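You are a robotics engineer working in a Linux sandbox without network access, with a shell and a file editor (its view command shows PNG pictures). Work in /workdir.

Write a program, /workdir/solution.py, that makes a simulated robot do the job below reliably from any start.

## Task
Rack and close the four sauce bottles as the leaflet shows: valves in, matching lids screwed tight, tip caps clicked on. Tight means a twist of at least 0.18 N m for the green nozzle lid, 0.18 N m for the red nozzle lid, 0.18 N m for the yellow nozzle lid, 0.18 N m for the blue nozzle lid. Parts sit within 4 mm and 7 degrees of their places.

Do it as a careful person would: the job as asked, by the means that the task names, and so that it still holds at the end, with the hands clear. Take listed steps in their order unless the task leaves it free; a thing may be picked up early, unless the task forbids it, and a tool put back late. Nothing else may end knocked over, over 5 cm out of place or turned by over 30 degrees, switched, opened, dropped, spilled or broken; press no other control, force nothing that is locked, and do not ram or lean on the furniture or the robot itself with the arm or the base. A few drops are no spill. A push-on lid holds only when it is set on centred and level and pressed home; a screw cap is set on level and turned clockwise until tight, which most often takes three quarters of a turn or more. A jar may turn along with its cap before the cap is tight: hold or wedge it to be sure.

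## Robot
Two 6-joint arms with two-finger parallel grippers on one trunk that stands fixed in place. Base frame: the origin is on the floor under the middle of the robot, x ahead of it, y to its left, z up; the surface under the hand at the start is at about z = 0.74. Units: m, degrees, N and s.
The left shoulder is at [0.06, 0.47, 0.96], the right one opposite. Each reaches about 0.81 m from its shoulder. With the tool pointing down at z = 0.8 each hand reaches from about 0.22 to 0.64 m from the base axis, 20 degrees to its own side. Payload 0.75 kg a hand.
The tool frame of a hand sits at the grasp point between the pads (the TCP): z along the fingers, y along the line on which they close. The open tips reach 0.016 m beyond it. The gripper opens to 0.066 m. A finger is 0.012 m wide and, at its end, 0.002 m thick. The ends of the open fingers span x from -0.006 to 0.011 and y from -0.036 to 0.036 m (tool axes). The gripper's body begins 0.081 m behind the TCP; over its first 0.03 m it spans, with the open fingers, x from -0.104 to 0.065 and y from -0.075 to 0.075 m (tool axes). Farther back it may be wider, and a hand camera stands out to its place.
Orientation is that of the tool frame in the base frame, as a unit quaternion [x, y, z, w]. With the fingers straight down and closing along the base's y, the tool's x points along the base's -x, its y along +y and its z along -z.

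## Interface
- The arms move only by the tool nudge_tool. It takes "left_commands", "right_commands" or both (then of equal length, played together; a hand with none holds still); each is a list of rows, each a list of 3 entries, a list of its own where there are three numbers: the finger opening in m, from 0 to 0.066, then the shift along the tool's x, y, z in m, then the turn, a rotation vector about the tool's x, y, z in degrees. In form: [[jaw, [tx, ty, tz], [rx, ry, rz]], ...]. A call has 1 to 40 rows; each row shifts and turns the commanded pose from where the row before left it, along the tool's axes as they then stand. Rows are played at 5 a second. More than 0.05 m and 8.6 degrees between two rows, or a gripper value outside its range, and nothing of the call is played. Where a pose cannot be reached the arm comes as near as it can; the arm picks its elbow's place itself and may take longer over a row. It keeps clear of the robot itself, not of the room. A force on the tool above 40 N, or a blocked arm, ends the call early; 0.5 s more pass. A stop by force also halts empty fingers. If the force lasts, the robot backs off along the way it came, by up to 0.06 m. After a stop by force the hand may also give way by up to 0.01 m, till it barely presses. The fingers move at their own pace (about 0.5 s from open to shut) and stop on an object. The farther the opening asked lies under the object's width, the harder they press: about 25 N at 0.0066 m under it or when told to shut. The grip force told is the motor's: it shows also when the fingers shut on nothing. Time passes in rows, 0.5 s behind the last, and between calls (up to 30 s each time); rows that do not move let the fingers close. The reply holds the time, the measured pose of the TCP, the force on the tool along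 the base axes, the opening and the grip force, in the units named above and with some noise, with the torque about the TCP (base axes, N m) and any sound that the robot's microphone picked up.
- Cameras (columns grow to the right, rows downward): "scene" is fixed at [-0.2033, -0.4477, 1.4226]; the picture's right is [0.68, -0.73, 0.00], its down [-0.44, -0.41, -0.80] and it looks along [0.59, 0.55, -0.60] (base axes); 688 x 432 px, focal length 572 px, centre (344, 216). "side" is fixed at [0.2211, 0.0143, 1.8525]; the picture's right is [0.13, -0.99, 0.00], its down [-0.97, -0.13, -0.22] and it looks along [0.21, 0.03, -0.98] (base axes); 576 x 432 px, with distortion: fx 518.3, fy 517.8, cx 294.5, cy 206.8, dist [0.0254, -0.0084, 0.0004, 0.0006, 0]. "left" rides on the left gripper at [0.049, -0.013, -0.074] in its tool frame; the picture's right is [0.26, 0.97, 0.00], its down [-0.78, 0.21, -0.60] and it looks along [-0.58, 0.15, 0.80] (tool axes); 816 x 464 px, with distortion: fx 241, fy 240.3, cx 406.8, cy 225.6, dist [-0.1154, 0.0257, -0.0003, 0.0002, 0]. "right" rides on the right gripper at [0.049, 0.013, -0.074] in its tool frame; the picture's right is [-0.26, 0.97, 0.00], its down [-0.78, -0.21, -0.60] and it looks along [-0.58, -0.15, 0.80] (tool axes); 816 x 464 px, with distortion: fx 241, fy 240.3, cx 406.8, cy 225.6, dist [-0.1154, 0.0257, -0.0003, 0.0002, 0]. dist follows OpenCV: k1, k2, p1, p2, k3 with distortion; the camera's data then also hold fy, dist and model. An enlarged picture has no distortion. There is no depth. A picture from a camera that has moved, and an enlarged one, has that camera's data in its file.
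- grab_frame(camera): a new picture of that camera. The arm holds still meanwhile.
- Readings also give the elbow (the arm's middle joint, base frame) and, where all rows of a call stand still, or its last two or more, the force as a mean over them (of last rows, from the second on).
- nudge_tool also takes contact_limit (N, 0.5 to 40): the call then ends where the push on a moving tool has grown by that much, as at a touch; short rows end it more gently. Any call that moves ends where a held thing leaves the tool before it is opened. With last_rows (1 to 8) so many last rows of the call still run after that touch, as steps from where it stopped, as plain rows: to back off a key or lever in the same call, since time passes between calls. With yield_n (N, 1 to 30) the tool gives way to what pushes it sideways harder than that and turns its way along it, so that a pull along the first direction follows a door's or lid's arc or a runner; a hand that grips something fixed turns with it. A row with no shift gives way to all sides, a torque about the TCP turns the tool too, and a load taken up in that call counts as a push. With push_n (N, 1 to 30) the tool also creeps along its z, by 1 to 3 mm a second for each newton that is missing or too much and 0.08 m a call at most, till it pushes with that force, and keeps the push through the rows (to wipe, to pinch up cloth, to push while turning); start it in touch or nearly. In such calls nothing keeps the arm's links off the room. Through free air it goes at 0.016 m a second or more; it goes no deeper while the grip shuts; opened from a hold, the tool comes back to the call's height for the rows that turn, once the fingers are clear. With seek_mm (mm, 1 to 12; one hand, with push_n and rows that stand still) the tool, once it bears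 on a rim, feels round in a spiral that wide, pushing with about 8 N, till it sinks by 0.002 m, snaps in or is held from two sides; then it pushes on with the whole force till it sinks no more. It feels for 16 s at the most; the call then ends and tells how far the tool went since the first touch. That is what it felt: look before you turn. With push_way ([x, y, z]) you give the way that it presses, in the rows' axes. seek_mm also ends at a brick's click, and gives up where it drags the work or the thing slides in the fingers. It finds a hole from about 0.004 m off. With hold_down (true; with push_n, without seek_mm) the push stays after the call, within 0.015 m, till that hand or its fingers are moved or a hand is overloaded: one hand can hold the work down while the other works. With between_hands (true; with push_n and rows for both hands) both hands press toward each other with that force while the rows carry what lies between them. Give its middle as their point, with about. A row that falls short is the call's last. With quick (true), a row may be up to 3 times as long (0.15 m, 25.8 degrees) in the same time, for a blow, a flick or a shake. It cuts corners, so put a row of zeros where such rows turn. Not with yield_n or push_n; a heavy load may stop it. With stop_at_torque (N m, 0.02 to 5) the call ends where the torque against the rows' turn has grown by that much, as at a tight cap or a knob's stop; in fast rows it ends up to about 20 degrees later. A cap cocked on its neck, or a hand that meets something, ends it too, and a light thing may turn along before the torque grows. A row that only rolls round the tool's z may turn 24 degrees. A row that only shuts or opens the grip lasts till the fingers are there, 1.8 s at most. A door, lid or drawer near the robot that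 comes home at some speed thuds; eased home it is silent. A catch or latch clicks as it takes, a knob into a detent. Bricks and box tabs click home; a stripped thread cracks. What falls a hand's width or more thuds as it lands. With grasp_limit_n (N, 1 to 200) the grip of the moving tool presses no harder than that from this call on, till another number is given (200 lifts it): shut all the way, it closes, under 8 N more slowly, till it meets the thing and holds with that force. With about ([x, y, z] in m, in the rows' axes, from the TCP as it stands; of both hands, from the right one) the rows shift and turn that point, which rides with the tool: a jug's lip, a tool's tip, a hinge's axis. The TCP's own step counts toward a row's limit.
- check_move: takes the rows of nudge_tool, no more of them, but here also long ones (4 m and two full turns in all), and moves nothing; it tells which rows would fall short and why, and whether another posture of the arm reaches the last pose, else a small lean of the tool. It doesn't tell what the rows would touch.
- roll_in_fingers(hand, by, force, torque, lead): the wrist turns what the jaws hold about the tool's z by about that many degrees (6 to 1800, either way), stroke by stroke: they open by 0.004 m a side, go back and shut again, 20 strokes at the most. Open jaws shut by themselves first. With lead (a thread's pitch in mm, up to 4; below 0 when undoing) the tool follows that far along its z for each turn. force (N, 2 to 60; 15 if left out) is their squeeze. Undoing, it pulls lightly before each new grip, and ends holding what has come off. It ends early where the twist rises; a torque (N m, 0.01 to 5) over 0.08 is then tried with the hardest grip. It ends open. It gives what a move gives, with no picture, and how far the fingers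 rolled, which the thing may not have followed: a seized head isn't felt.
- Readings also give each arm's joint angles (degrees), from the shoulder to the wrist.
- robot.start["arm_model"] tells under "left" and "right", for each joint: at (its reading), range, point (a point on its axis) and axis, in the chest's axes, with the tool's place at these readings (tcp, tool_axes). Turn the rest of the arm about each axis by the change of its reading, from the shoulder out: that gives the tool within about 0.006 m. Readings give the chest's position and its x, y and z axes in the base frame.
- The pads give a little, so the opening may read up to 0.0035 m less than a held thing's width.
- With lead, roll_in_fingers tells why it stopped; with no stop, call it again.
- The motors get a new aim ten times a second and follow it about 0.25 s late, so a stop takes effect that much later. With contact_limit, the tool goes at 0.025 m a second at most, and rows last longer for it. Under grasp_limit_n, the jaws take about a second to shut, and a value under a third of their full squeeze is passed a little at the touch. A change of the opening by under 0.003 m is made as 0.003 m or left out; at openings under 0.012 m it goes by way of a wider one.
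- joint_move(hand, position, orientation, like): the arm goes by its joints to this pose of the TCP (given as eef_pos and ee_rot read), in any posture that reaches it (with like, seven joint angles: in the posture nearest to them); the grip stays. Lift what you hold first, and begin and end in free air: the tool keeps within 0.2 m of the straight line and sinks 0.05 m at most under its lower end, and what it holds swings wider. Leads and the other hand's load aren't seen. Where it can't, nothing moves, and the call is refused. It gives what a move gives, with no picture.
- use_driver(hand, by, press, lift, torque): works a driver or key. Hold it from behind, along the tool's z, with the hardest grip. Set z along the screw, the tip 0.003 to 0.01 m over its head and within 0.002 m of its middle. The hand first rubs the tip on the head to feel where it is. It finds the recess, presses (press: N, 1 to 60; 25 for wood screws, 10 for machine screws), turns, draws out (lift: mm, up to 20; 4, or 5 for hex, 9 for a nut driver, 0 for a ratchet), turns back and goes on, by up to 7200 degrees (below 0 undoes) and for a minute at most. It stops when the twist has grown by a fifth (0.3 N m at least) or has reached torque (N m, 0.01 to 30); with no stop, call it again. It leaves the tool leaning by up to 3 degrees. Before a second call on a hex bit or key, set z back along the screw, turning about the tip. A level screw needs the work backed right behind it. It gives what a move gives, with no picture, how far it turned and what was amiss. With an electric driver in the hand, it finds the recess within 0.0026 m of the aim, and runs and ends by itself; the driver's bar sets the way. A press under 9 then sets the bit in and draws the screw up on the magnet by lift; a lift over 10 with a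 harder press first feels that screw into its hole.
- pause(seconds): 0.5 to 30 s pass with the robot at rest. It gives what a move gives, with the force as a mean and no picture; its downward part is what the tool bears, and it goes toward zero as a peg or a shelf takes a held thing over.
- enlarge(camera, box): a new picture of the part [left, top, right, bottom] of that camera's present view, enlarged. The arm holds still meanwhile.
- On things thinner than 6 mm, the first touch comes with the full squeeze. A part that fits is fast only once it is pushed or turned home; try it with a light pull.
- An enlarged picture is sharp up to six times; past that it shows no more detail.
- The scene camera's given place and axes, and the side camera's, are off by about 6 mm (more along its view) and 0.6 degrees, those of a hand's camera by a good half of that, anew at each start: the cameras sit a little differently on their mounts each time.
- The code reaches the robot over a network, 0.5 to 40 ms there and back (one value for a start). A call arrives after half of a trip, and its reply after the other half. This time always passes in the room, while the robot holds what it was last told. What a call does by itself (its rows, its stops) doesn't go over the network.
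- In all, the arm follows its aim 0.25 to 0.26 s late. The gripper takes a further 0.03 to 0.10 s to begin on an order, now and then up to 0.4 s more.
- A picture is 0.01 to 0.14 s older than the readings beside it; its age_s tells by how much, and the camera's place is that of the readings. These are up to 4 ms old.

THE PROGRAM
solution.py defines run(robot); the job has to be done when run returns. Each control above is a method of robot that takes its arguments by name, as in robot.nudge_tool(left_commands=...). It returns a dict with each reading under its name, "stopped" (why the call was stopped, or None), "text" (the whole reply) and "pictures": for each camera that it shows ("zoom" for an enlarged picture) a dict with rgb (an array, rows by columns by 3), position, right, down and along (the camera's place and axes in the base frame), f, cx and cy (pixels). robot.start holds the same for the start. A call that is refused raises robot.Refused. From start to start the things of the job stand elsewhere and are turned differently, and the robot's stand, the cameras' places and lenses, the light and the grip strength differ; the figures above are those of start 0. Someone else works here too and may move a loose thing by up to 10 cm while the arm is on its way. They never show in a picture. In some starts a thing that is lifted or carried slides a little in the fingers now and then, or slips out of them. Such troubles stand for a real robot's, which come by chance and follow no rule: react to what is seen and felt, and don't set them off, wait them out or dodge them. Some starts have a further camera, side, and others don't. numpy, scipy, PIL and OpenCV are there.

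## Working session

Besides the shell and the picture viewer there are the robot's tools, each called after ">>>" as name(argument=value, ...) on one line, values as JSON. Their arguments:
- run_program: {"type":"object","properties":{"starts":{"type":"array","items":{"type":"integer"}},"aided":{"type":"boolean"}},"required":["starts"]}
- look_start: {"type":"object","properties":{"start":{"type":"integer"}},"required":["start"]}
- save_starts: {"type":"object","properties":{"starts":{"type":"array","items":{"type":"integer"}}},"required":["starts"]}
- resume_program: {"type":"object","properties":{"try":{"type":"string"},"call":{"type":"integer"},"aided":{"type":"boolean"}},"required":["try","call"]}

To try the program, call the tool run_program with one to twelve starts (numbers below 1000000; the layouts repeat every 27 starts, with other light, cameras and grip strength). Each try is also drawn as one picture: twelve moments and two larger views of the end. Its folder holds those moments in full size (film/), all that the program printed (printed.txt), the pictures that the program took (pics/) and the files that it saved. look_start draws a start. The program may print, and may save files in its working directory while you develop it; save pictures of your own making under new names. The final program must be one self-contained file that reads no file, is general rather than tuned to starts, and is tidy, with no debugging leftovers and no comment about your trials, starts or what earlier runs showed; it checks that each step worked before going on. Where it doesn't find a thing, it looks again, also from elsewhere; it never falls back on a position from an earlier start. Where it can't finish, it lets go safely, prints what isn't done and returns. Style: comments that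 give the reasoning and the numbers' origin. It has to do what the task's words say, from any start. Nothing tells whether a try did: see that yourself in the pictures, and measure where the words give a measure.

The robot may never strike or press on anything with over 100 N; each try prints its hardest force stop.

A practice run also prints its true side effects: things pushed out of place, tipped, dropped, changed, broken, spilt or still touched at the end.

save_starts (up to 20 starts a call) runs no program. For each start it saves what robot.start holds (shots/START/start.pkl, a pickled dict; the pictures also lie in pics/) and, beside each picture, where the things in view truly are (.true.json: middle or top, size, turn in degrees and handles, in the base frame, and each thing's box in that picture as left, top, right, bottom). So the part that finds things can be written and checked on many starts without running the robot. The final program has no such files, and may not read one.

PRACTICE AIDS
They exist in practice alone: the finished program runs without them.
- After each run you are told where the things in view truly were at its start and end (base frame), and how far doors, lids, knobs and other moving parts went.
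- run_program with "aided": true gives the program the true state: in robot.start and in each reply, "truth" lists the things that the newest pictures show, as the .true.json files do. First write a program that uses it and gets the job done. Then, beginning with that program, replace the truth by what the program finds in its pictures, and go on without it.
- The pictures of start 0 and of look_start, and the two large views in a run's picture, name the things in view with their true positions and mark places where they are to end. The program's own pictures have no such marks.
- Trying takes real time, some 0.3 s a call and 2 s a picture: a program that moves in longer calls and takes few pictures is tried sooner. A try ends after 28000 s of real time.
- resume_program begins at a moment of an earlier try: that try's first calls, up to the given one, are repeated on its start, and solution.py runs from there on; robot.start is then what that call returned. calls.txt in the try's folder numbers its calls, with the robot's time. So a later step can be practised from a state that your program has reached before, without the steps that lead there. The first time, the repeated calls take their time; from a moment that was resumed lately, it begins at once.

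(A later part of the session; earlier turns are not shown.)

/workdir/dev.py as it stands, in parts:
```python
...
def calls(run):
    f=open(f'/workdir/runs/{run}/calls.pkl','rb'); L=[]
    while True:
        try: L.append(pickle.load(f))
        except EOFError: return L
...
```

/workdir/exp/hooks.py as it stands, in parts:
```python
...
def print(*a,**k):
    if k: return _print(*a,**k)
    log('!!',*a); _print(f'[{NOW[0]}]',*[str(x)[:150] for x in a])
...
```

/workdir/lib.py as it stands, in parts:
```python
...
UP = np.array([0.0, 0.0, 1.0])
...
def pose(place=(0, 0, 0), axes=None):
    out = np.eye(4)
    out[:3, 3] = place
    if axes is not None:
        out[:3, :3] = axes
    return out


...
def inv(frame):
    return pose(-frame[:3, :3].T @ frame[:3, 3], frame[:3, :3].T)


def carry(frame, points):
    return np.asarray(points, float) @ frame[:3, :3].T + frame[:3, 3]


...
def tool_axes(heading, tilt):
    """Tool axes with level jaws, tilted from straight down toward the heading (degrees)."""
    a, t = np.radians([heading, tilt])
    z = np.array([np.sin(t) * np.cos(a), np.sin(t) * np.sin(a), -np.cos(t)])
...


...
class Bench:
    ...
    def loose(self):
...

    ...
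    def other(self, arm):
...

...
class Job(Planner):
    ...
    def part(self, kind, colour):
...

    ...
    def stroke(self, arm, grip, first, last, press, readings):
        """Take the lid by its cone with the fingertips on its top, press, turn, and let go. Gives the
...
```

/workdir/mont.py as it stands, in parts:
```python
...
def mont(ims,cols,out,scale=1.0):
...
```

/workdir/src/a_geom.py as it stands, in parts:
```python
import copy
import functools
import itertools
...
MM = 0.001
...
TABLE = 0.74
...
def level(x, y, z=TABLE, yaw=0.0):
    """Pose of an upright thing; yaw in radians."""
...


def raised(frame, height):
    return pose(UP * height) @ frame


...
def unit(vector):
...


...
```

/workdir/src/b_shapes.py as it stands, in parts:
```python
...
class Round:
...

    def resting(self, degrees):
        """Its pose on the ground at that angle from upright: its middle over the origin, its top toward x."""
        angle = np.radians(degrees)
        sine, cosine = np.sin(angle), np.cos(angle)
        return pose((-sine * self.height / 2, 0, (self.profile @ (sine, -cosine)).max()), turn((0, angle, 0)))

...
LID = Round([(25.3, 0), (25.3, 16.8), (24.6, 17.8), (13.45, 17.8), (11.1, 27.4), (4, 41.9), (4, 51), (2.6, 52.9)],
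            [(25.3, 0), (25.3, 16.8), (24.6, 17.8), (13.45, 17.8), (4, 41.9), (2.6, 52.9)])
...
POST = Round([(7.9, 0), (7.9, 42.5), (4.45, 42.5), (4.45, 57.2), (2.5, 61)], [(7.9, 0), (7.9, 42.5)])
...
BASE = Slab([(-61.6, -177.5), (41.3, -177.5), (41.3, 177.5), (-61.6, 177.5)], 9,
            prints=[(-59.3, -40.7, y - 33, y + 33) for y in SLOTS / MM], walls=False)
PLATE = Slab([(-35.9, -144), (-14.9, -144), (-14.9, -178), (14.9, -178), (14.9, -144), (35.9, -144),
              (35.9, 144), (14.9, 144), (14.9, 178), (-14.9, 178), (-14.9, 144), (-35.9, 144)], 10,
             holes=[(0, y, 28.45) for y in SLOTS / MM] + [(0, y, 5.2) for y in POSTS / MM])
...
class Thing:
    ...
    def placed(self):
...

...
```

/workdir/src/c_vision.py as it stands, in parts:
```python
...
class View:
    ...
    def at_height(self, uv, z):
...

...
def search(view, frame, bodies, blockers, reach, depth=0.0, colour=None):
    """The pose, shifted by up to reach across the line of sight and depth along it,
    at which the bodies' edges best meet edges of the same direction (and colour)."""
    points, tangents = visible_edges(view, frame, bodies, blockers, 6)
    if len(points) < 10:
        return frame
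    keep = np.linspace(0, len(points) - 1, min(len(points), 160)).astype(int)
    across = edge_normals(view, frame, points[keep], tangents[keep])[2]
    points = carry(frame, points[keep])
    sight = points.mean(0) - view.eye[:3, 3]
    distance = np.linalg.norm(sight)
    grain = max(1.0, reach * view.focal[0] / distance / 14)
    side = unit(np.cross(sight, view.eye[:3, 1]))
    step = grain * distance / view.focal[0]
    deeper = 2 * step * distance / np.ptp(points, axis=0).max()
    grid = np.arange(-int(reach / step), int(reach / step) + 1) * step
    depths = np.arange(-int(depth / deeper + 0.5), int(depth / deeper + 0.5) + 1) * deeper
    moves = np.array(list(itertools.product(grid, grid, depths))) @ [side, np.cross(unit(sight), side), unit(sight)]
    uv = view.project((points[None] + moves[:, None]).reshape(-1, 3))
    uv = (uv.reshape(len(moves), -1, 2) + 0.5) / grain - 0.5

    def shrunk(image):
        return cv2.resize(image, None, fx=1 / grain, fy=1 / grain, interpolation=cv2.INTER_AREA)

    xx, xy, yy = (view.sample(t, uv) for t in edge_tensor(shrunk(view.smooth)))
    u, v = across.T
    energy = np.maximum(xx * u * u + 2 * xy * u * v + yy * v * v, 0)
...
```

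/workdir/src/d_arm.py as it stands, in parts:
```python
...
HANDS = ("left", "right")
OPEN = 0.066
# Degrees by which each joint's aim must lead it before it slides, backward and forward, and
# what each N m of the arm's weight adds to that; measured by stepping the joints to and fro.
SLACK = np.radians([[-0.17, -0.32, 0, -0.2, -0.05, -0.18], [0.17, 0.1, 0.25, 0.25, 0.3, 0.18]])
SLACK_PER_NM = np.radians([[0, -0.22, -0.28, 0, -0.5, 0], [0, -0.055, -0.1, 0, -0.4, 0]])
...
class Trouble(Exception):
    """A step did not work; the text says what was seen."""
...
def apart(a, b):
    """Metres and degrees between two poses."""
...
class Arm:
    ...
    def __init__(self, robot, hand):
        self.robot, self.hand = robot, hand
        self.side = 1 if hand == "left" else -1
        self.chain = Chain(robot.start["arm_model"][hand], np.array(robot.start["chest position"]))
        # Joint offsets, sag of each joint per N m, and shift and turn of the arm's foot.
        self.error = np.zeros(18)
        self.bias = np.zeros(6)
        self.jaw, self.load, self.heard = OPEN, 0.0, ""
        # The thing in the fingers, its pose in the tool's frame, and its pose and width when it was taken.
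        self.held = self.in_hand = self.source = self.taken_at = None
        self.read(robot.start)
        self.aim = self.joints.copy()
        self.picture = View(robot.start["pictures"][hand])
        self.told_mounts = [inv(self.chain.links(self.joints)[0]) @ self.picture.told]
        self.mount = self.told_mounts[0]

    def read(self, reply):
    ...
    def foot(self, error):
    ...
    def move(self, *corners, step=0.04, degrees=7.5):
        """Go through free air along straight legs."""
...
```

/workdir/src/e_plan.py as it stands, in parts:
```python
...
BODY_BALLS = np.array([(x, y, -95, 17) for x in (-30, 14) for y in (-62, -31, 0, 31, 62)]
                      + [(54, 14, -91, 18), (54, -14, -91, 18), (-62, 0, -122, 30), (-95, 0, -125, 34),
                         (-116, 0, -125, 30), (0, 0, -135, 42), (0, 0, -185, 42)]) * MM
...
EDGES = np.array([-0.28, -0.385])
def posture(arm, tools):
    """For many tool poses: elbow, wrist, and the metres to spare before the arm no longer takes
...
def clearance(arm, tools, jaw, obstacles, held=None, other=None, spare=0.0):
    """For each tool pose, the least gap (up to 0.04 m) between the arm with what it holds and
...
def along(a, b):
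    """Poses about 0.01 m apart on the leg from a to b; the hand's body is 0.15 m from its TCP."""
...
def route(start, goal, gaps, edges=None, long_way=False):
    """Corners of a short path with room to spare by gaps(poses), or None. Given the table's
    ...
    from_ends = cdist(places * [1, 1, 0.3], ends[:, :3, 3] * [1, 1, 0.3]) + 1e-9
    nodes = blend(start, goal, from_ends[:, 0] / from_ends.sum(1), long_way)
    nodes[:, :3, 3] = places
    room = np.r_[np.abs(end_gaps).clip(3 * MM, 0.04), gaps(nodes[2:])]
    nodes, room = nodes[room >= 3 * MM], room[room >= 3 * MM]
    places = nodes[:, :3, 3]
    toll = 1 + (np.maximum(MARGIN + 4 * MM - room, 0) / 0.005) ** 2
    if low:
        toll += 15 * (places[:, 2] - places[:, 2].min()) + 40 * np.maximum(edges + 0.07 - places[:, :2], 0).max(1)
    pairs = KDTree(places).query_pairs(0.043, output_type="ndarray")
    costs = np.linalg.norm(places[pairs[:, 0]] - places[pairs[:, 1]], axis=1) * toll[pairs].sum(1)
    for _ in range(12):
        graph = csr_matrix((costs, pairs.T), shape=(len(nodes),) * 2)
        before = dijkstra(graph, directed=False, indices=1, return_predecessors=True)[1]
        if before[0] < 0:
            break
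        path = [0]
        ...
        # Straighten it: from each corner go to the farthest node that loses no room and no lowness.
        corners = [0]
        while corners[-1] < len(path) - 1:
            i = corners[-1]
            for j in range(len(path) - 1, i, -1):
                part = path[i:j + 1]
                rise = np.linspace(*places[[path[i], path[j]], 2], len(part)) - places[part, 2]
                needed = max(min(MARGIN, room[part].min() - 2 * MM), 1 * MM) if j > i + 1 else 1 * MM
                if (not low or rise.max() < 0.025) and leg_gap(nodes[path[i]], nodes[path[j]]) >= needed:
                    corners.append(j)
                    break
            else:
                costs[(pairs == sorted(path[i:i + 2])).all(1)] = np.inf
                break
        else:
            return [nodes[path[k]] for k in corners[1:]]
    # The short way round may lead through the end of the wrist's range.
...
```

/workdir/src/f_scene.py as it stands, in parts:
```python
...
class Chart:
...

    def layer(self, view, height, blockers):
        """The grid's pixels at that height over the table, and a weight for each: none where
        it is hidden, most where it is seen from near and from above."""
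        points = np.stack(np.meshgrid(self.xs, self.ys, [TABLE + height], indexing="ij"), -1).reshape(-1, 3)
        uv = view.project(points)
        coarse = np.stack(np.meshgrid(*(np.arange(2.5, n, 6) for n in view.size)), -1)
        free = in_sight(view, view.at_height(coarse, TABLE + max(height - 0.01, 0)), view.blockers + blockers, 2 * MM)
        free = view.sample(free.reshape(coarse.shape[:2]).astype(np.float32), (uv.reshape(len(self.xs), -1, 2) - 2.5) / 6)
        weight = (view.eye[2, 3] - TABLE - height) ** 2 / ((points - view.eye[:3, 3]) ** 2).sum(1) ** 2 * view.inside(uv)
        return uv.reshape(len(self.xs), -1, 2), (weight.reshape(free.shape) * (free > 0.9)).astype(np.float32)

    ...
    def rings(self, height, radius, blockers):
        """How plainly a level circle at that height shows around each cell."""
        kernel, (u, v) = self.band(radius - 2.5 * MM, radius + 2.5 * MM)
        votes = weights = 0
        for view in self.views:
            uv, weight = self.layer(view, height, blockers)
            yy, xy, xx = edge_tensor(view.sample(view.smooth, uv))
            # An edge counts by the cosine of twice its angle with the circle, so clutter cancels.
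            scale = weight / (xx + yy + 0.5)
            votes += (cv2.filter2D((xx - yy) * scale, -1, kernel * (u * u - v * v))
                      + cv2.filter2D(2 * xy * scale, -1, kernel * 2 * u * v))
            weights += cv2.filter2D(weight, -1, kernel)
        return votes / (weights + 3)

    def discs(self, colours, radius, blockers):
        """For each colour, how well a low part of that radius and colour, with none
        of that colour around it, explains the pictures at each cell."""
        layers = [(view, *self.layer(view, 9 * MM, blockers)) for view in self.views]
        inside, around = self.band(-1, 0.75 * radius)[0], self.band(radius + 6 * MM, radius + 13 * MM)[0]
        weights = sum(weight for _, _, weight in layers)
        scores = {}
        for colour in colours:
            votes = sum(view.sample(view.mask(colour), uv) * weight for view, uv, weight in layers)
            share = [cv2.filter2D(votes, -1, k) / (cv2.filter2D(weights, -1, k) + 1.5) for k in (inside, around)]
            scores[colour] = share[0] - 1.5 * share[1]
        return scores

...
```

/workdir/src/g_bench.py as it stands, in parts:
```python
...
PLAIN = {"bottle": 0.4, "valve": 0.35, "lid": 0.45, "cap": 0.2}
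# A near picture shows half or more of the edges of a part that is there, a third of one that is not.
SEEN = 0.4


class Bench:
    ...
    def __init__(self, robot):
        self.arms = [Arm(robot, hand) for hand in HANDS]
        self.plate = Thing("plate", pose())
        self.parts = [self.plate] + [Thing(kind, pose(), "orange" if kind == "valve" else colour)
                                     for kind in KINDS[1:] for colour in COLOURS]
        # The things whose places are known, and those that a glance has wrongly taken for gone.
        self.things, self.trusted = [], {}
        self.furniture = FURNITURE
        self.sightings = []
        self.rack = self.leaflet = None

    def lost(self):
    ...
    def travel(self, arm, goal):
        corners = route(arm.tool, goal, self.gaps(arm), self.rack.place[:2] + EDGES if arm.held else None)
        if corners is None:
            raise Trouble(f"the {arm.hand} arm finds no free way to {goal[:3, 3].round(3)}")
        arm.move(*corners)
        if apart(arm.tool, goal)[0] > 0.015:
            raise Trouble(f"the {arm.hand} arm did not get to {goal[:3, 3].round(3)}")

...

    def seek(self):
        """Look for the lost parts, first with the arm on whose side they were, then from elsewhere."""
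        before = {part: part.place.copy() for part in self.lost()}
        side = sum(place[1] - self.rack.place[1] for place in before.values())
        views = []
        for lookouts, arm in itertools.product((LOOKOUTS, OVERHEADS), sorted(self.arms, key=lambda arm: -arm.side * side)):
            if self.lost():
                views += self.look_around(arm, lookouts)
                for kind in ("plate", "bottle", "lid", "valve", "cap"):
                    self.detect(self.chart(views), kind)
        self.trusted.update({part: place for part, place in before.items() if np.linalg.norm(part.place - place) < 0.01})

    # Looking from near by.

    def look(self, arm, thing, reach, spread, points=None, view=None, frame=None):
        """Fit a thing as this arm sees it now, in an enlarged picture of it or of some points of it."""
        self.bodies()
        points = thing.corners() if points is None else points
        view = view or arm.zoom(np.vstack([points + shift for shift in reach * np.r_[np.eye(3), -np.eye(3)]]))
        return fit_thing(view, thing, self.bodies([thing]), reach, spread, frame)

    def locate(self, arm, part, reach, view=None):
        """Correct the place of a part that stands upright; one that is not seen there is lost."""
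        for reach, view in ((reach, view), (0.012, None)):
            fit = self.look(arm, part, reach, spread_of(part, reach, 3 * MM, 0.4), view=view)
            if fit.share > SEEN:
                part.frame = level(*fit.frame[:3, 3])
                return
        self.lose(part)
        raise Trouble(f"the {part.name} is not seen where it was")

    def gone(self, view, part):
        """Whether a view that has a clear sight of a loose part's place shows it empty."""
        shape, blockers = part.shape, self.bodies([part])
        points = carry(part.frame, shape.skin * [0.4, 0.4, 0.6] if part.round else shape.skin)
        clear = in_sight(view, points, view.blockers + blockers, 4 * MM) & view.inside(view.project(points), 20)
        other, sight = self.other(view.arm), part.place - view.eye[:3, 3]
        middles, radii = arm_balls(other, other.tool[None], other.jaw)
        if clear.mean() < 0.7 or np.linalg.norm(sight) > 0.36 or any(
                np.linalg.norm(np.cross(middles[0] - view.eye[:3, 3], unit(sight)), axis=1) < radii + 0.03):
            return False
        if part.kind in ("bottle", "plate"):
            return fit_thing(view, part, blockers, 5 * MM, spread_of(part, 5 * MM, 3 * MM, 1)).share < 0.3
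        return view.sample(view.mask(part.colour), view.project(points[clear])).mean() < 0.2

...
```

```bash
cd /workdir && ls runs/032_start9/pics | awk -F_ '{print $1}' | tr '\n' ' ' | cut -c1-900; echo; ls runs/032_start9/pics | sed -n 1,5p; ls runs/032_start9 | head -50 | tr '\n' ' '; cat mont.py; cat replay.py
```

```text
000 000 000 000 000 000 000 000 006 006 008 008 011 011 013 013 015 015 018 018 020 020 023 023 025 025 028 028 032 032 034 034 036 036 039 039 041 041 044 044 046 046 048 048 051 051 056 056 059 059 060 060 061 061 073 073 074 074 075 075 076 076 086 086 087 087 092 092 095 095 098 098 1003 1003 1005 1005 100 100 1011 1011 101 101 1022 1022 1024 1024 1026 1026 1028 1028 1030 1030 1032 1032 1034 1034 1036 1036 1038 1038 1041 1041 1043 1043 1045 1045 1047 1047 1049 1049 1052 1052 1054 1054 1056 1056 1058 1058 1061 1061 1063 1063 1065 1065 1067 1067 1069 1069 1071 1071 1073 1073 1075 1075 1078 1078 1080 1080 1082 1082 1084 1084 1086 1086 1088 1088 1090 1090 1092 1092 1097 1097 1100 1100 1113 1113 1114 1114 1124 1124 1127 1127 112 112 1140 1140 1141 1141 1143 1143 1145 1145 1147 1147 1149 1149 1151 1151 1153 1153 1156 1156 1158 1158 115 115 1160 1160 1163 1163 1165 1165 1167 1167 1169 1169 

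000_left.json
000_left.png
000_right.json
000_right.png
000_scene.json
calls.pkl calls.txt dev.txt film film.png fit job_bottleblue_149.key job_bottleblue_149.pkl job_bottleblue_210.key job_bottleblue_210.pkl job_bottleblue_262.key job_bottleblue_262.pkl job_bottleblue_351.key job_bottleblue_351.pkl job_bottleblue_431.key job_bottleblue_431.pkl job_bottleblue_510.key job_bottleblue_510.pkl job_bottlegreen_126.key job_bottlegreen_126.pkl job_bottlered_73.key job_bottlered_73.pkl job_bottleyellow_184.key job_bottleyellow_184.pkl job_bottleyellow_238.key job_bottleyellow_238.pkl job_bottleyellow_97.key job_bottleyellow_97.pkl job_capred_1501.key job_capred_1501.pkl job_lidgreen_1030.key job_lidgreen_1030.pkl job_lidgreen_1156.key job_lidgreen_1156.pkl job_lidgreen_1262.key job_lidgreen_1262.pkl job_lidgreen_1368.key job_lidgreen_1368.pkl job_lidgreen_1474.key job_lidgreen_1474.pkl job_lidgreen_836.key job_lidgreen_836.pkl job_lidred_1058.key job_lidred_1058.pkl job_lidred_664.key job_lidred_664.pkl job_lidred_918.key job_lidred_918.pkl job_lidyellow_1183.key job_lidyellow_1183.pkl import sys,cv2,numpy as np
def mont(ims,cols,out,scale=1.0):
    h=max(i.shape[0] for i in ims); w=max(i.shape[1] for i in ims)
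    rows=(len(ims)+cols-1)//cols
    M=np.zeros((rows*h,cols*w,3),np.uint8)
    for k,i in enumerate(ims):
        M[k//cols*h:k//cols*h+i.shape[0],k%cols*w:k%cols*w+i.shape[1]]=i
    if scale!=1: M=cv2.resize(M,None,fx=scale,fy=scale,interpolation=cv2.INTER_AREA if scale<1 else cv2.INTER_CUBIC)
    cv2.imwrite(out,M)
if __name__=='__main__':
    out=sys.argv[1];cols=int(sys.argv[2]);sc=float(sys.argv[3])
    ims=[]
    for f in sys.argv[4:]:
        i=cv2.imread(f); cv2.putText(i,f[-34:],(4,14),0,0.5,(0,255,255),1); ims.append(i)
    mont(ims,cols,out,sc)
"""python3 replay.py RUN : runs solution.py against the logged replies of RUN (in /tmp/replay); import and call go(run) for post-mortems"""
import sys,os,pickle,glob,cv2,numpy as np,runpy,shutil
class Refused(Exception): pass
class End(BaseException): pass
class Replay:
    Refused=Refused
    def __init__(s,run):
        s.dir=f'/workdir/runs/{run}'; f=open(s.dir+'/calls.pkl','rb'); s.L=[]
        while True:
            try: s.L.append(pickle.load(f))
            except EOFError: break
        s.i=0; s.files=sorted(glob.glob(s.dir+'/pics/*.png'),key=lambda f:int(os.path.basename(f).split('_')[0])); s.start=s.L[0][3]
        for c,p in s.start['pictures'].items():
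            g=[f for f in s.files if f.endswith(f'000_{c}.png')]
            if g: p['rgb']=cv2.imread(g[0])[:,:,::-1].copy()
        s.files=[f for f in s.files if not os.path.basename(f).startswith('000_')]
        n=sum(len(c[3]['pictures']) for c in s.L[1:] if not isinstance(c[3],str)); s.files=s.files[len(s.files)-n:]
    def __getattr__(s,name):
        if name.startswith('_'): raise AttributeError(name)
        def call(**k):
            s.i+=1
            if s.i>=len(s.L) or s.L[s.i][1]!=name: raise End(f'replay diverged at {s.i}: {name}')
            r=s.L[s.i][3]
            if isinstance(r,str): raise Refused(r)
            for c,p in r['pictures'].items(): p['rgb']=cv2.imread(s.files.pop(0))[:,:,::-1].copy()
            return r
        return call
def go(run,src='/workdir/solution.py'):
    shutil.rmtree('/tmp/replay',ignore_errors=True); os.makedirs('/tmp/replay'); os.chdir('/tmp/replay')
    G={'__name__':'sol'}; exec(compile(open(src).read(),src,'exec'),G)
    try: G['run'](Replay(run))
    except End as e: print(e)
    os.chdir('/workdir'); return G
if __name__=='__main__': go(*sys.argv[1:])
```

```bash
cd /workdir && python3 mont.py v/a.png 3 0.62 $(for n in 960 962 964 966 968 970 972 974 976 979 981 983 985 987 989 991 993 995; do ls runs/032_start9/pics/${n}_*.png 2>/dev/null; done | head -12); ls runs/032_start9/pics | grep png | awk -F_ '$1>956 && $1<1000' | tr '\n' ' '
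```

```text
957_zoom.png 970_zoom.png 971_zoom.png 981_zoom.png 984_zoom.png 
```

View /workdir/v/a.png

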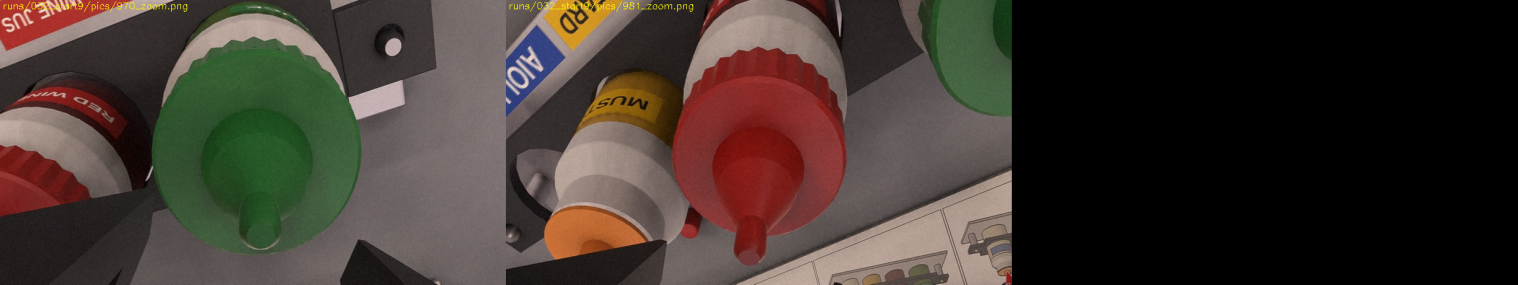

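```bash
cd /workdir && cat >> dev.py <<'EOF'
def picmap(run):
    import os
    L=calls(run); files=sorted([f for f in glob.glob(f'/workdir/runs/{run}/pics/*.png') if not os.path.basename(f).startswith('000_')],key=lambda f:int(os.path.basename(f).split('_')[0]))
    P=[(c[0],p) for c in L[1:] if not isinstance(c[3],str) for p in c[3]['pictures'].values()]
    return {n:(f,p) for (n,p),f in zip(P,files[len(files)-len(P):])}
EOF
export OMP_NUM_THREADS=1; python3 - <<'EOF'
from dev import *
M=picmap('032_start9')
fs=[M[n][0] for n in M if 958<n<996]
print([n for n in M if 958<n<996])
mont([cv2.imread(f) for f in fs[:12]],3,'v/a.png',0.62)
EOF
```

```text
[960, 962, 964, 966, 968, 970, 972, 974, 976, 979, 981, 983, 985, 987, 989, 991, 993, 995]
```

View /workdir/v/a.png

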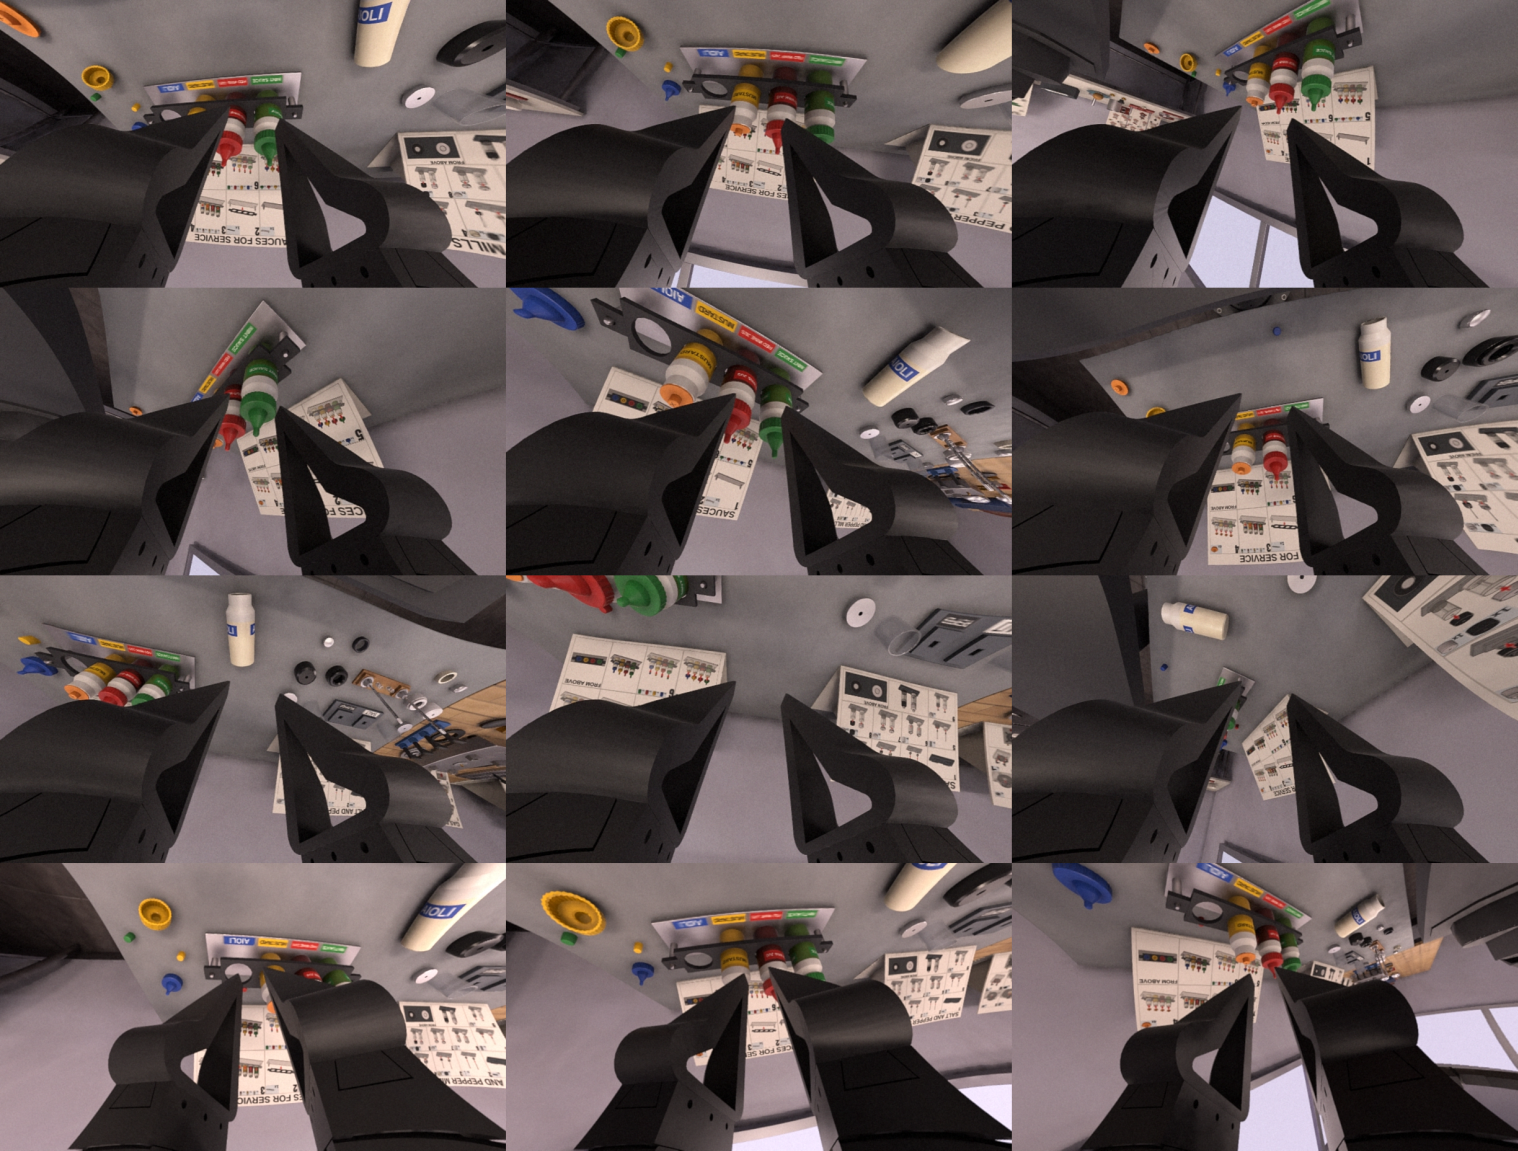

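```bash
cd /workdir && python3 - <<'EOF'
import re
def sub(path, old, new, count=1):
    s=open(path).read(); assert s.count(old)>=1, (path, old[:60]); assert count!=1 or s.count(old)==1, (path,'dup',old[:60]); open(path,'w').write(s.replace(old,new))
sub('src/a_geom.py','import copy\n','import collections\nimport contextlib\nimport copy\n')
# shapes
sub('src/b_shapes.py','''    def resting(self, degrees):''','''    def width(self, height):
        return 2 * np.interp(height, self.profile[:, 1], self.profile[:, 0])

    def resting(self, degrees):''')
# vision
sub('src/c_vision.py','''    """The pose, shifted by up to reach across the line of sight and depth along it,
    at which the bodies' edges best meet edges of the same direction (and colour)."""''','''    """The pose at which the bodies' edges best meet edges of the same direction (and colour). It is shifted
    by up to reach across the line of sight and depth along it; with no depth, along the table."""''')
sub('src/c_vision.py','''    moves = np.array(list(itertools.product(grid, grid, depths))) @ [side, np.cross(unit(sight), side), unit(sight)]
''','''    axes = [side, np.cross(unit(sight), side), unit(sight)] if depth else np.eye(3)
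    moves = np.array(list(itertools.product(grid, grid, depths))) @ axes
''')
# arm
sub('src/d_arm.py','''        # The thing in the fingers, its pose in the tool's frame, and its pose and width when it was taken.
        self.held = self.in_hand = self.source = self.taken_at = None
''','''        # The thing in the fingers, its pose in the tool's frame, and the pose from which it was taken.
        self.held = self.in_hand = self.source = None
''')
sub('src/e_plan.py','rise.max() < 0.025','rise.max() < 0.015')
sub('src/e_plan.py','toll += 15 * (places','toll += 25 * (places')
# chart
sub('src/f_scene.py','''    def layer(self, view, height, blockers):
        """The grid's pixels at that height over the table, and a weight for each: none where
        it is hidden, most where it is seen from near and from above."""''','''    def layer(self, view, height, blockers, floor=0.0):
        """The grid's pixels at that height over the table, and a weight for each: none where the line
        of sight meets a blocker above the floor, most where it is seen from near and from above."""''')
sub('src/f_scene.py','view.at_height(coarse, TABLE + max(height - 0.01, 0))','view.at_height(coarse, TABLE + floor)')
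sub('src/f_scene.py','''            uv, weight = self.layer(view, height, blockers)
''','''            uv, weight = self.layer(view, height, blockers, max(height - 0.01, 0))
''')
sub('src/f_scene.py','''    def discs(self, colours, radius, blockers):
        """For each colour, how well a low part of that radius and colour, with none
        of that colour around it, explains the pictures at each cell."""
        layers = [(view, *self.layer(view, 9 * MM, blockers)) for view in self.views]''','''    def discs(self, colours, radius, blockers, height=9 * MM, penalty=1.5):
        """For each colour, its share of a disc of that radius about each cell, less a penalty for its share around it."""
        layers = [(view, *self.layer(view, height, blockers)) for view in self.views]''')
sub('src/f_scene.py','share[0] - 1.5 * share[1]','share[0] - penalty * share[1]')
# bench
sub('src/g_bench.py','''# A near picture shows half or more of the edges of a part that is there, a third of one that is not.
SEEN = 0.4
''','''# A near picture shows about half of the edges of a part that is there, under a third of one that is not.
SEEN = 0.38
''')
sub('src/g_bench.py','''        # The things whose places are known, and those that a glance has wrongly taken for gone.
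        self.things, self.trusted = [], {}
''','''        # The things whose places are known, and the places of those that a glance has wrongly taken for gone.
        self.things, self.trusted = [], {}
''')
sub('src/g_bench.py','''        arm.move(*corners)
''','''        arm.move(*corners, step=0.025 if arm.held else 0.04)
''')
s=open('src/g_bench.py').read()
a=s.index('    def seek(self):'); b=s.index('    # Looking from near by.')
s=s[:a]+s[b:]
open('src/g_bench.py','w').write(s)
sub('src/g_bench.py','''        """Correct the place of a part that stands upright; one that is not seen there is lost."""''','''        """Correct the place of a part that rests on something; one that is not seen there is lost."""''')
sub('src/g_bench.py','''                part.frame = level(*fit.frame[:3, 3])
''','''                part.frame = levelled(fit.frame)
''')
sub('src/g_bench.py','''        if clear.mean() < 0.7 or np''','''        if part.angle or clear.mean() < 0.7 or np''')
sub('src/a_geom.py','''def raised(frame, height):''','''def yaw_of(frame):
    return np.arctan2(frame[1, 0], frame[0, 0])


def levelled(frame):
    return level(*frame[:3, 3], yaw_of(frame))


def raised(frame, height):''')
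EOF
grep -n "taken_at" src/*.py
```

```text
(no output)
```

```bash
cd /workdir && cat > src/h_work.py <<'EOF'


# ------------------------------------------------------------- choosing grips

# The point of the pads that holds things, in the tool's frame.
PAD = np.array([4.5, 0, 11]) * MM
HEADINGS = np.arange(-180, 180, 10)
# Room around the hand: the least that will do, enough to look no further, and all that is of use.
LEAST, ENOUGH, AMPLE = 2.5 * MM, 7 * MM, 15 * MM
# The width of the plate's tabs, a tight lid's foot on its bottle, and the pitch of their thread.
TAB, TIGHT_AT, PITCH = 29.8 * MM, 120.5 * MM, 4 * MM


class Handling:
    """How a kind of part is handled. In mm: how high on it the pads take it when it stands, and when
    it has toppled (waist); the height of its seat on the thing below, how far above that it begins to
    enter, and how far above it is clear of that thing. In degrees from upright, after its outline: how
    else it can come to rest, and from how far it safely drops back onto its foot. Its weight in N."""

    def __init__(self, height, waist, seat, entry, clear, rests, rights, weight=0.0):
        self.height, self.waist, self.seat, self.entry, self.clear = np.array([height, waist, seat, entry, clear]) * MM
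        self.rests, self.rights, self.weight = rests, rights, weight


# A bottle is taken by its neck, a valve by its stem, a lid by its nozzle's cone. A bottle's seat is
# the base, under the plate; a lid's is where it rests on the thread before it is turned.
HANDLING = {"bottle": Handling(126, 55, -42.5, 52.5, 66, [90], 8, weight=2.0),
            "valve": Handling(19, 9.9, 125.3, 8.7, 21, [144, 180], 48),
            "lid": Handling(26, 9, 127, 9.2, 31, [90, 122], 36),
            "cap": Handling(12, 10, 43.5, 9.4, 21, [90, 180], 16)}

# An arm, its tool's poses where it takes a part and where it puts it, the width held, and the least room.
Move = collections.namedtuple("Move", "arm take put width room")


def grip_pose(place, heading, tilt):
    axes = tool_axes(heading, tilt)
    return pose(place - axes @ PAD, axes)


GRIPS = np.array([grip_pose(np.zeros(3), heading, tilt) for tilt in TILTS for heading in HEADINGS])
# Grips across a part's axis from all the way round, with either side of the hand up.
GRIPS_ACROSS = np.array([grip_pose(np.zeros(3), heading, tilt) for heading in (0, 180) for tilt in range(-180, 180, 5)])


def jaw_for(width):
    """An opening that leaves 9 mm on either side."""
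    return min(width + 0.018, OPEN)


def width_of(part):
    return part.shape.width(HANDLING[part.kind].height)


def headroom(part, pad):
    """How far above that height the pads wait: over the part, and over a lid that may stand beside it."""
    return max(part.corners()[:, 2].max() + 0.014, TABLE + LID.height + 0.012) - pad


def cone_height(tilt):
    """The height of PAD on a lid when the fingertips' lower corners all but rest on its top (17.8 mm)."""
    return (17.8 + 5 * np.cos(np.radians(tilt)) + 4.15 * np.sin(np.radians(tilt)) + 1.5) * MM


class Grips:
    """Of poses for every tilt and heading, the one for each tilt that suits an arm best."""

    def __init__(self, arm, poses, room, width):
        outward = unit((poses[:, :3, 3] - arm.chain.shoulder) * [1, 1, 0])
        off = np.degrees(np.arccos((np.cross(poses[:, :3, 1], UP) * outward).sum(1).clip(-1, 1)))
        # Where there is room anyway, a well bent arm whose hand points away from the shoulder is the steadiest.
        liking = np.where(off < 95, room + 0.03 * posture(arm, poses)[2].clip(0, 0.06) - 3e-5 * off, -2)
        best = np.arange(len(TILTS)) * len(HEADINGS) + liking.reshape(len(TILTS), -1).argmax(1)
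        self.arm, self.width, self.poses, self.room, self.liking = arm, width, poses[best], room[best], liking[best]


def best_move(takes, puts):
    """The best way for one arm to take a part at one place and set it at another. The part stays
    upright, so the tilt is the same at both; near 20 degrees the camera sees the work best."""
    liking = np.array([np.minimum(take.liking, put.liking) + 0.2 * np.maximum(take.liking, put.liking) - take.arm.dislike
                       for take, put in zip(takes, puts)]) - 5e-5 * np.abs(TILTS - 20)
    hand, k = np.unravel_index(liking.argmax(), liking.shape)
    take, put = takes[hand], puts[hand]
    return Move(take.arm, take.poses[k], put.poses[k], take.width, min(take.room[k], put.room[k]))


class Planner(Bench):
    """Chooses arms, grips and places."""

    def stack(self, place):
        return [thing for thing in self.things if thing.round and np.linalg.norm((thing.place - place)[:2]) < 0.015]

    def distances(self, points, but):
        """How far each point is from all things but these."""
        return np.min([shape.distance(carry(inv(at), points.reshape(-1, 3)))
                       for shape, at in self.bodies(but) + self.furniture[1:]], axis=0).reshape(points.shape[:-1])

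    def room(self, arm, poses, width, rise, but):
        """The room at each pose and up to rise above it. The fingertips have to come near the table, so that
        only counts for the hand's body; a nearly straight arm is unsteady, so its reach to spare counts too."""
        body = (poses[:, 2, :3] @ BODY_BALLS[:, :3].T - BODY_BALLS[:, 3]).min(1) + poses[:, 2, 3] - TABLE
        room = np.minimum(body, 0.6 * posture(arm, poses)[2]).clip(max=AMPLE)
        obstacles = self.bodies(but) + self.furniture[1:]
        for lift in np.linspace(0, rise, 3):
            open_yet = room > -0.01
            room[open_yet] = np.minimum(room[open_yet], clearance(arm, raised(poses[open_yet], lift), jaw_for(width), obstacles))
        return room

    def choices(self, poses, width, rise, but):
        return [Grips(arm, poses, self.room(arm, poses, width, rise, but), width) for arm in self.arms]

    def grips(self, part, place, rise, but=()):
        """Each arm's grips on the part, were it to stand at that place."""
        poses = pose(place + UP * HANDLING[part.kind].height) @ GRIPS
        return self.choices(poses, width_of(part), rise, [part, *but, *self.stack(place)])

    def takes(self, part, place=None, but=()):
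        place = part.place if place is None else place
        return self.grips(part, place, headroom(part.at(pose(place)), place[2] + HANDLING[part.kind].height), but)

    def viewpoint(self, part, place):
        """A move to where the hand's camera has a part of that size at that place in full view, just
        short of its fingertips: 18 degrees off the tool's z."""
        target = (0.049, 0, -0.074) + (0.14 + part.shape.height) * np.array([-0.31, 0, 0.95])
        views = self.choices(pose(place + UP * part.shape.height / 2) @ GRIPS @ pose(PAD - target), OPEN, 0, [part])
        return best_move(views, views)

    def spots(self, part, near):
        """Free places for a part, well within the table's edges and 0.035 m apart, the nearest first."""
        grid = np.array(list(itertools.product(np.arange(-0.23, 0.17, 0.01), np.arange(-0.32, 0.38, 0.01), [0])))
        grid = grid + self.rack.place * [1, 1, 0] + UP * TABLE
        grid = grid[self.distances(grid + UP * 0.005, [part]) > part.shape.radius + 0.035]
        while len(grid):
            spot = grid[np.linalg.norm((grid - near)[:, :2], axis=1).argmin()]
            grid = grid[np.linalg.norm(grid - spot, axis=1) > 0.035]
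            yield spot

    def common_spots(self, part, count):
        """Spots before the rack, midway between the arms, where both get at a part easily."""
        return itertools.islice(self.spots(part, np.array([max(0.33, self.rack.place[0] - 0.2), 0, TABLE])), count)

    def plan(self, part, seat, but=()):
        """The room on a part's way to its seat, the first move of that way, and whether that goes
        to the seat itself and not to a spot where either arm can take the part anew."""
        takes, puts = self.takes(part, but=but), self.grips(part, seat, HANDLING[part.kind].clear, but)
        move = best_move(takes, puts)
        best = (move.room, move, True)
        # A second move has its own risk, so it has to give 2 mm more room.
        hope = min(max(grips.room.max() for grips in both) for both in (takes, puts)) - 2 * MM
        for spot in self.common_spots(part, 10):
            if best[0] >= min(ENOUGH, hope):
                break
            there = self.takes(part, spot, but)
            move = best_move(takes, there)
            best = max(best, (min(move.room, best_move(there, puts).room) - 2 * MM, move, False), key=lambda way: way[0])
        return best

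    def in_the_way(self, room_without, places):
        """The loose parts near these places that have to go for room_without(parts) to be enough."""
        def distance(part):
            return min(np.linalg.norm((part.place - place)[:2]) for place in places)

        away = sorted((part for part in self.loose() if part.round and not part.angle and 0.01 < distance(part) < 0.25),
                      key=distance)
        wanted = min(ENOUGH, room_without(away)) - 2 * MM
        for part in away[::-1]:
            if room_without([other for other in away if other is not part]) >= wanted:
                away.remove(part)
        return away

    def aside(self, part, room_without, others):
        """A move that takes a part to the nearest spot where it is in nobody's way."""
        takes, frame, wanted = self.takes(part), part.frame, min(ENOUGH, room_without([part] + others)) - 2 * MM
        for spot in itertools.islice(self.spots(part, part.place), 60):
            part.frame = level(*spot)
            helps = room_without(others) >= wanted
            part.frame = frame
            if helps:
                move = best_move(takes, self.takes(part, spot))
                if move.room >= max(LEAST, min(ENOUGH, max(grips.room.max() for grips in takes)) - 2 * MM):
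                    return move
        raise Trouble(f"the {part.name} is in the way, and there is no place for it")

    def waist_grips(self, part, place, states, but=()):
        """The poses of the grips across a part's waist, and each arm's room at them, for
        each state (yaw, and angle from upright) in which it might rest at a place."""
        waist = HANDLING[part.kind].waist
        bodies = np.array([level(*place, yaw) @ part.shape.resting(angle) for yaw, angle in states])
        poses = bodies[:, None] @ pose(UP * waist) @ GRIPS_ACROSS
        room = [self.room(arm, poses.reshape(-1, 4, 4), part.shape.width(waist), 0.05, [part, *but]) for arm in self.arms]
        return poses, np.reshape(room, (2, *poses.shape[:2]))

    def fallen_grips(self, part, but=()):
        yaws = [yaw_of(part.frame)] if part.angle % 180 else np.radians(HEADINGS[::2])
        return self.waist_grips(part, part.place, [(yaw, part.angle) for yaw in yaws], but)

    def rightings(self, part):
        """First moves of ways to stand a toppled part up, the best first. The hand turns it by about 90 degrees
        at most, and not in every direction, so it may have to be laid down and taken anew on the way."""
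        def toll(room):
            # Counted in moves: 5 mm of room are as risky as one more move.
            return np.where(room > 0, ((AMPLE - room) / 0.01) ** 4, np.inf)

        how, found = HANDLING[part.kind], []
        takes, room = self.fallen_grips(part)
        states = np.array(list(itertools.product(np.radians(HEADINGS[::2]), [0, how.rights / 2, how.rights, *how.rests])))
        stands = states[:, 1] <= how.rights
        for spot in itertools.chain(itertools.islice(self.spots(part, part.place), 2), self.common_spots(part, 3)):
            puts, there = self.waist_grips(part, spot, states)
            skins = np.array([carry(level(*spot, yaw) @ part.shape.resting(angle), part.shape.skin) for yaw, angle in states])
            there = np.minimum(there, self.distances(skins, [part]).min(1)[:, None] - 0.01)
            left = np.where(stands, 0.5 * states[:, 1] / how.rights, np.inf)
            for _ in range(2):
                onward = (toll(there) + left[:, None]).min(1, keepdims=True)
                left = np.where(stands, left, 1.5 + (toll(there) + onward).min((0, 2)))
            total = toll(room.max(1, keepdims=True)) + toll(there) + left[:, None]
            for hand, state in zip(*np.nonzero(np.isfinite(total.min(2)))):
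                grip = total[hand, state].argmin()
                take, put = takes[room[hand, :, grip].argmax(), grip], puts[state, grip]
                length, angle = apart(take, put)
                found.append((total[hand, state, grip] + 2 * length + angle / 180, Move(
                    self.arms[hand], take, put, part.shape.width(how.waist), there[hand, state, grip])))
        return [move for _, move in sorted(found, key=lambda entry: entry[0])]

    def righting(self, part):
        """The best of them for which there is a free way from the one pose to the other."""
        for move in self.rightings(part)[:20]:
            held = (part, inv(move.take) @ part.placed()[0][1])
            gaps = functools.partial(clearance, move.arm, jaw=move.width, obstacles=self.bodies([part]) + self.furniture, held=held)
            if route(raised(move.take, 0.04), raised(move.put, 0.04), gaps, self.rack.place[:2] + EDGES):
                return move
        raise Trouble(f"no hand can stand the {part.name} up")

    def plate_seat(self):
        return self.rack.frame @ pose((0, 0, BASE.height + POST.profile[1, 1]))

    def plate_way(self):
        """The plate's poses: lifted, before the pins, over them (7 mm above their tips), and on the posts."""
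        over = raised(self.plate_seat(), 0.026)
        return raised(self.plate.frame, over[2, 3] - self.plate.place[2]), pose((-0.03, 0, 0)) @ over, over, self.plate_seat()

    def plate_grips(self, but=()):
        """The room on the plate's way, and for each arm its grip across the tab at its own end."""
        corners = [self.plate.frame, *self.plate_way()]
        way = np.concatenate([along(a, b) for a, b in zip(corners, corners[1:])])
        but = [self.plate, self.rack, *but]
        rooms, grips = [self.distances(np.array([carry(frame, PLATE.skin) for frame in way]), but).min()], {}
        for arm in self.arms:
            choices = np.array([grip_pose(np.array([0, arm.side * 0.164, 0.008]), -90 * arm.side, tilt) for tilt in TILTS])
            room = self.room(arm, (way[:, None] @ choices).reshape(-1, 4, 4), TAB, 0.03, but).reshape(len(way), -1).min(0)
            best = (room - 5e-5 * np.abs(TILTS - 25) - arm.dislike).argmax()
            rooms.append(room[best])
            grips[arm] = choices[best]
        return min(rooms), grips

    def strokes(self, lid):
        """The arm and the tilt that turn a lid best, and the first and last heading of a long and of a short
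        clockwise stroke. Over more than 120 degrees the arm's errors would drag the bottle about."""
        headings, found = np.arange(175, -180, -5), []
        for arm, (k, tilt) in itertools.product(self.arms, enumerate(TILTS)):
            poses = np.array([grip_pose(lid.place + UP * (cone_height(tilt) - 0.006), h, tilt) for h in headings])
            free = self.room(arm, poses, width_of(lid), 0.012, self.stack(lid.place)) > 5 * MM
            stretch = np.linalg.norm(posture(arm, poses)[1] - arm.chain.shoulder, axis=1)
            for first, end in np.flatnonzero(np.diff(np.r_[False, free, False])).reshape(-1, 2):
                best, spans = first + stretch[first:end].argmin(), []
                for steps in np.minimum((24, 8), end - 1 - first):
                    spans.append(np.clip(best - steps // 2, first, end - 1 - steps) + np.array([0, steps]))
                # An upright hand presses with less strain on its wrist; past 0.55 m the
                # arm is so straight that its friction drowns the twist that it feels.
                worth = (2.5 * np.ptp(spans[0]) - 0.25 * tilt - 500 * max(stretch[spans[1]].max() - 0.55, 0)
                         - 3000 * arm.dislike[k])
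                if end - first > 4:
                    found.append((worth, arm, tilt, *headings[np.array(spans)]))
        if not found:
            raise Trouble(f"no arm has room to turn the {lid.name}")
        return max(found, key=lambda entry: entry[0])[1:]
EOF
python3 - <<'EOF'
def sub(path, old, new):
    s=open(path).read(); assert s.count(old)==1, (path, old[:60]); open(path,'w').write(s.replace(old,new))
sub('/workdir/src/d_arm.py','''OPEN = 0.066
''','''OPEN = 0.066
# The degrees by which a hand may be tilted from straight down.
TILTS = np.arange(0, 61, 5)
''')
sub('/workdir/src/d_arm.py','''        self.held = self.in_hand = self.source = None
''','''        self.held = self.in_hand = self.source = None
        # For each tilt, by how much room it is to be avoided since it led to trouble.
        self.dislike = np.zeros(len(TILTS))
''')
EOF
```

```text
(no output)
```

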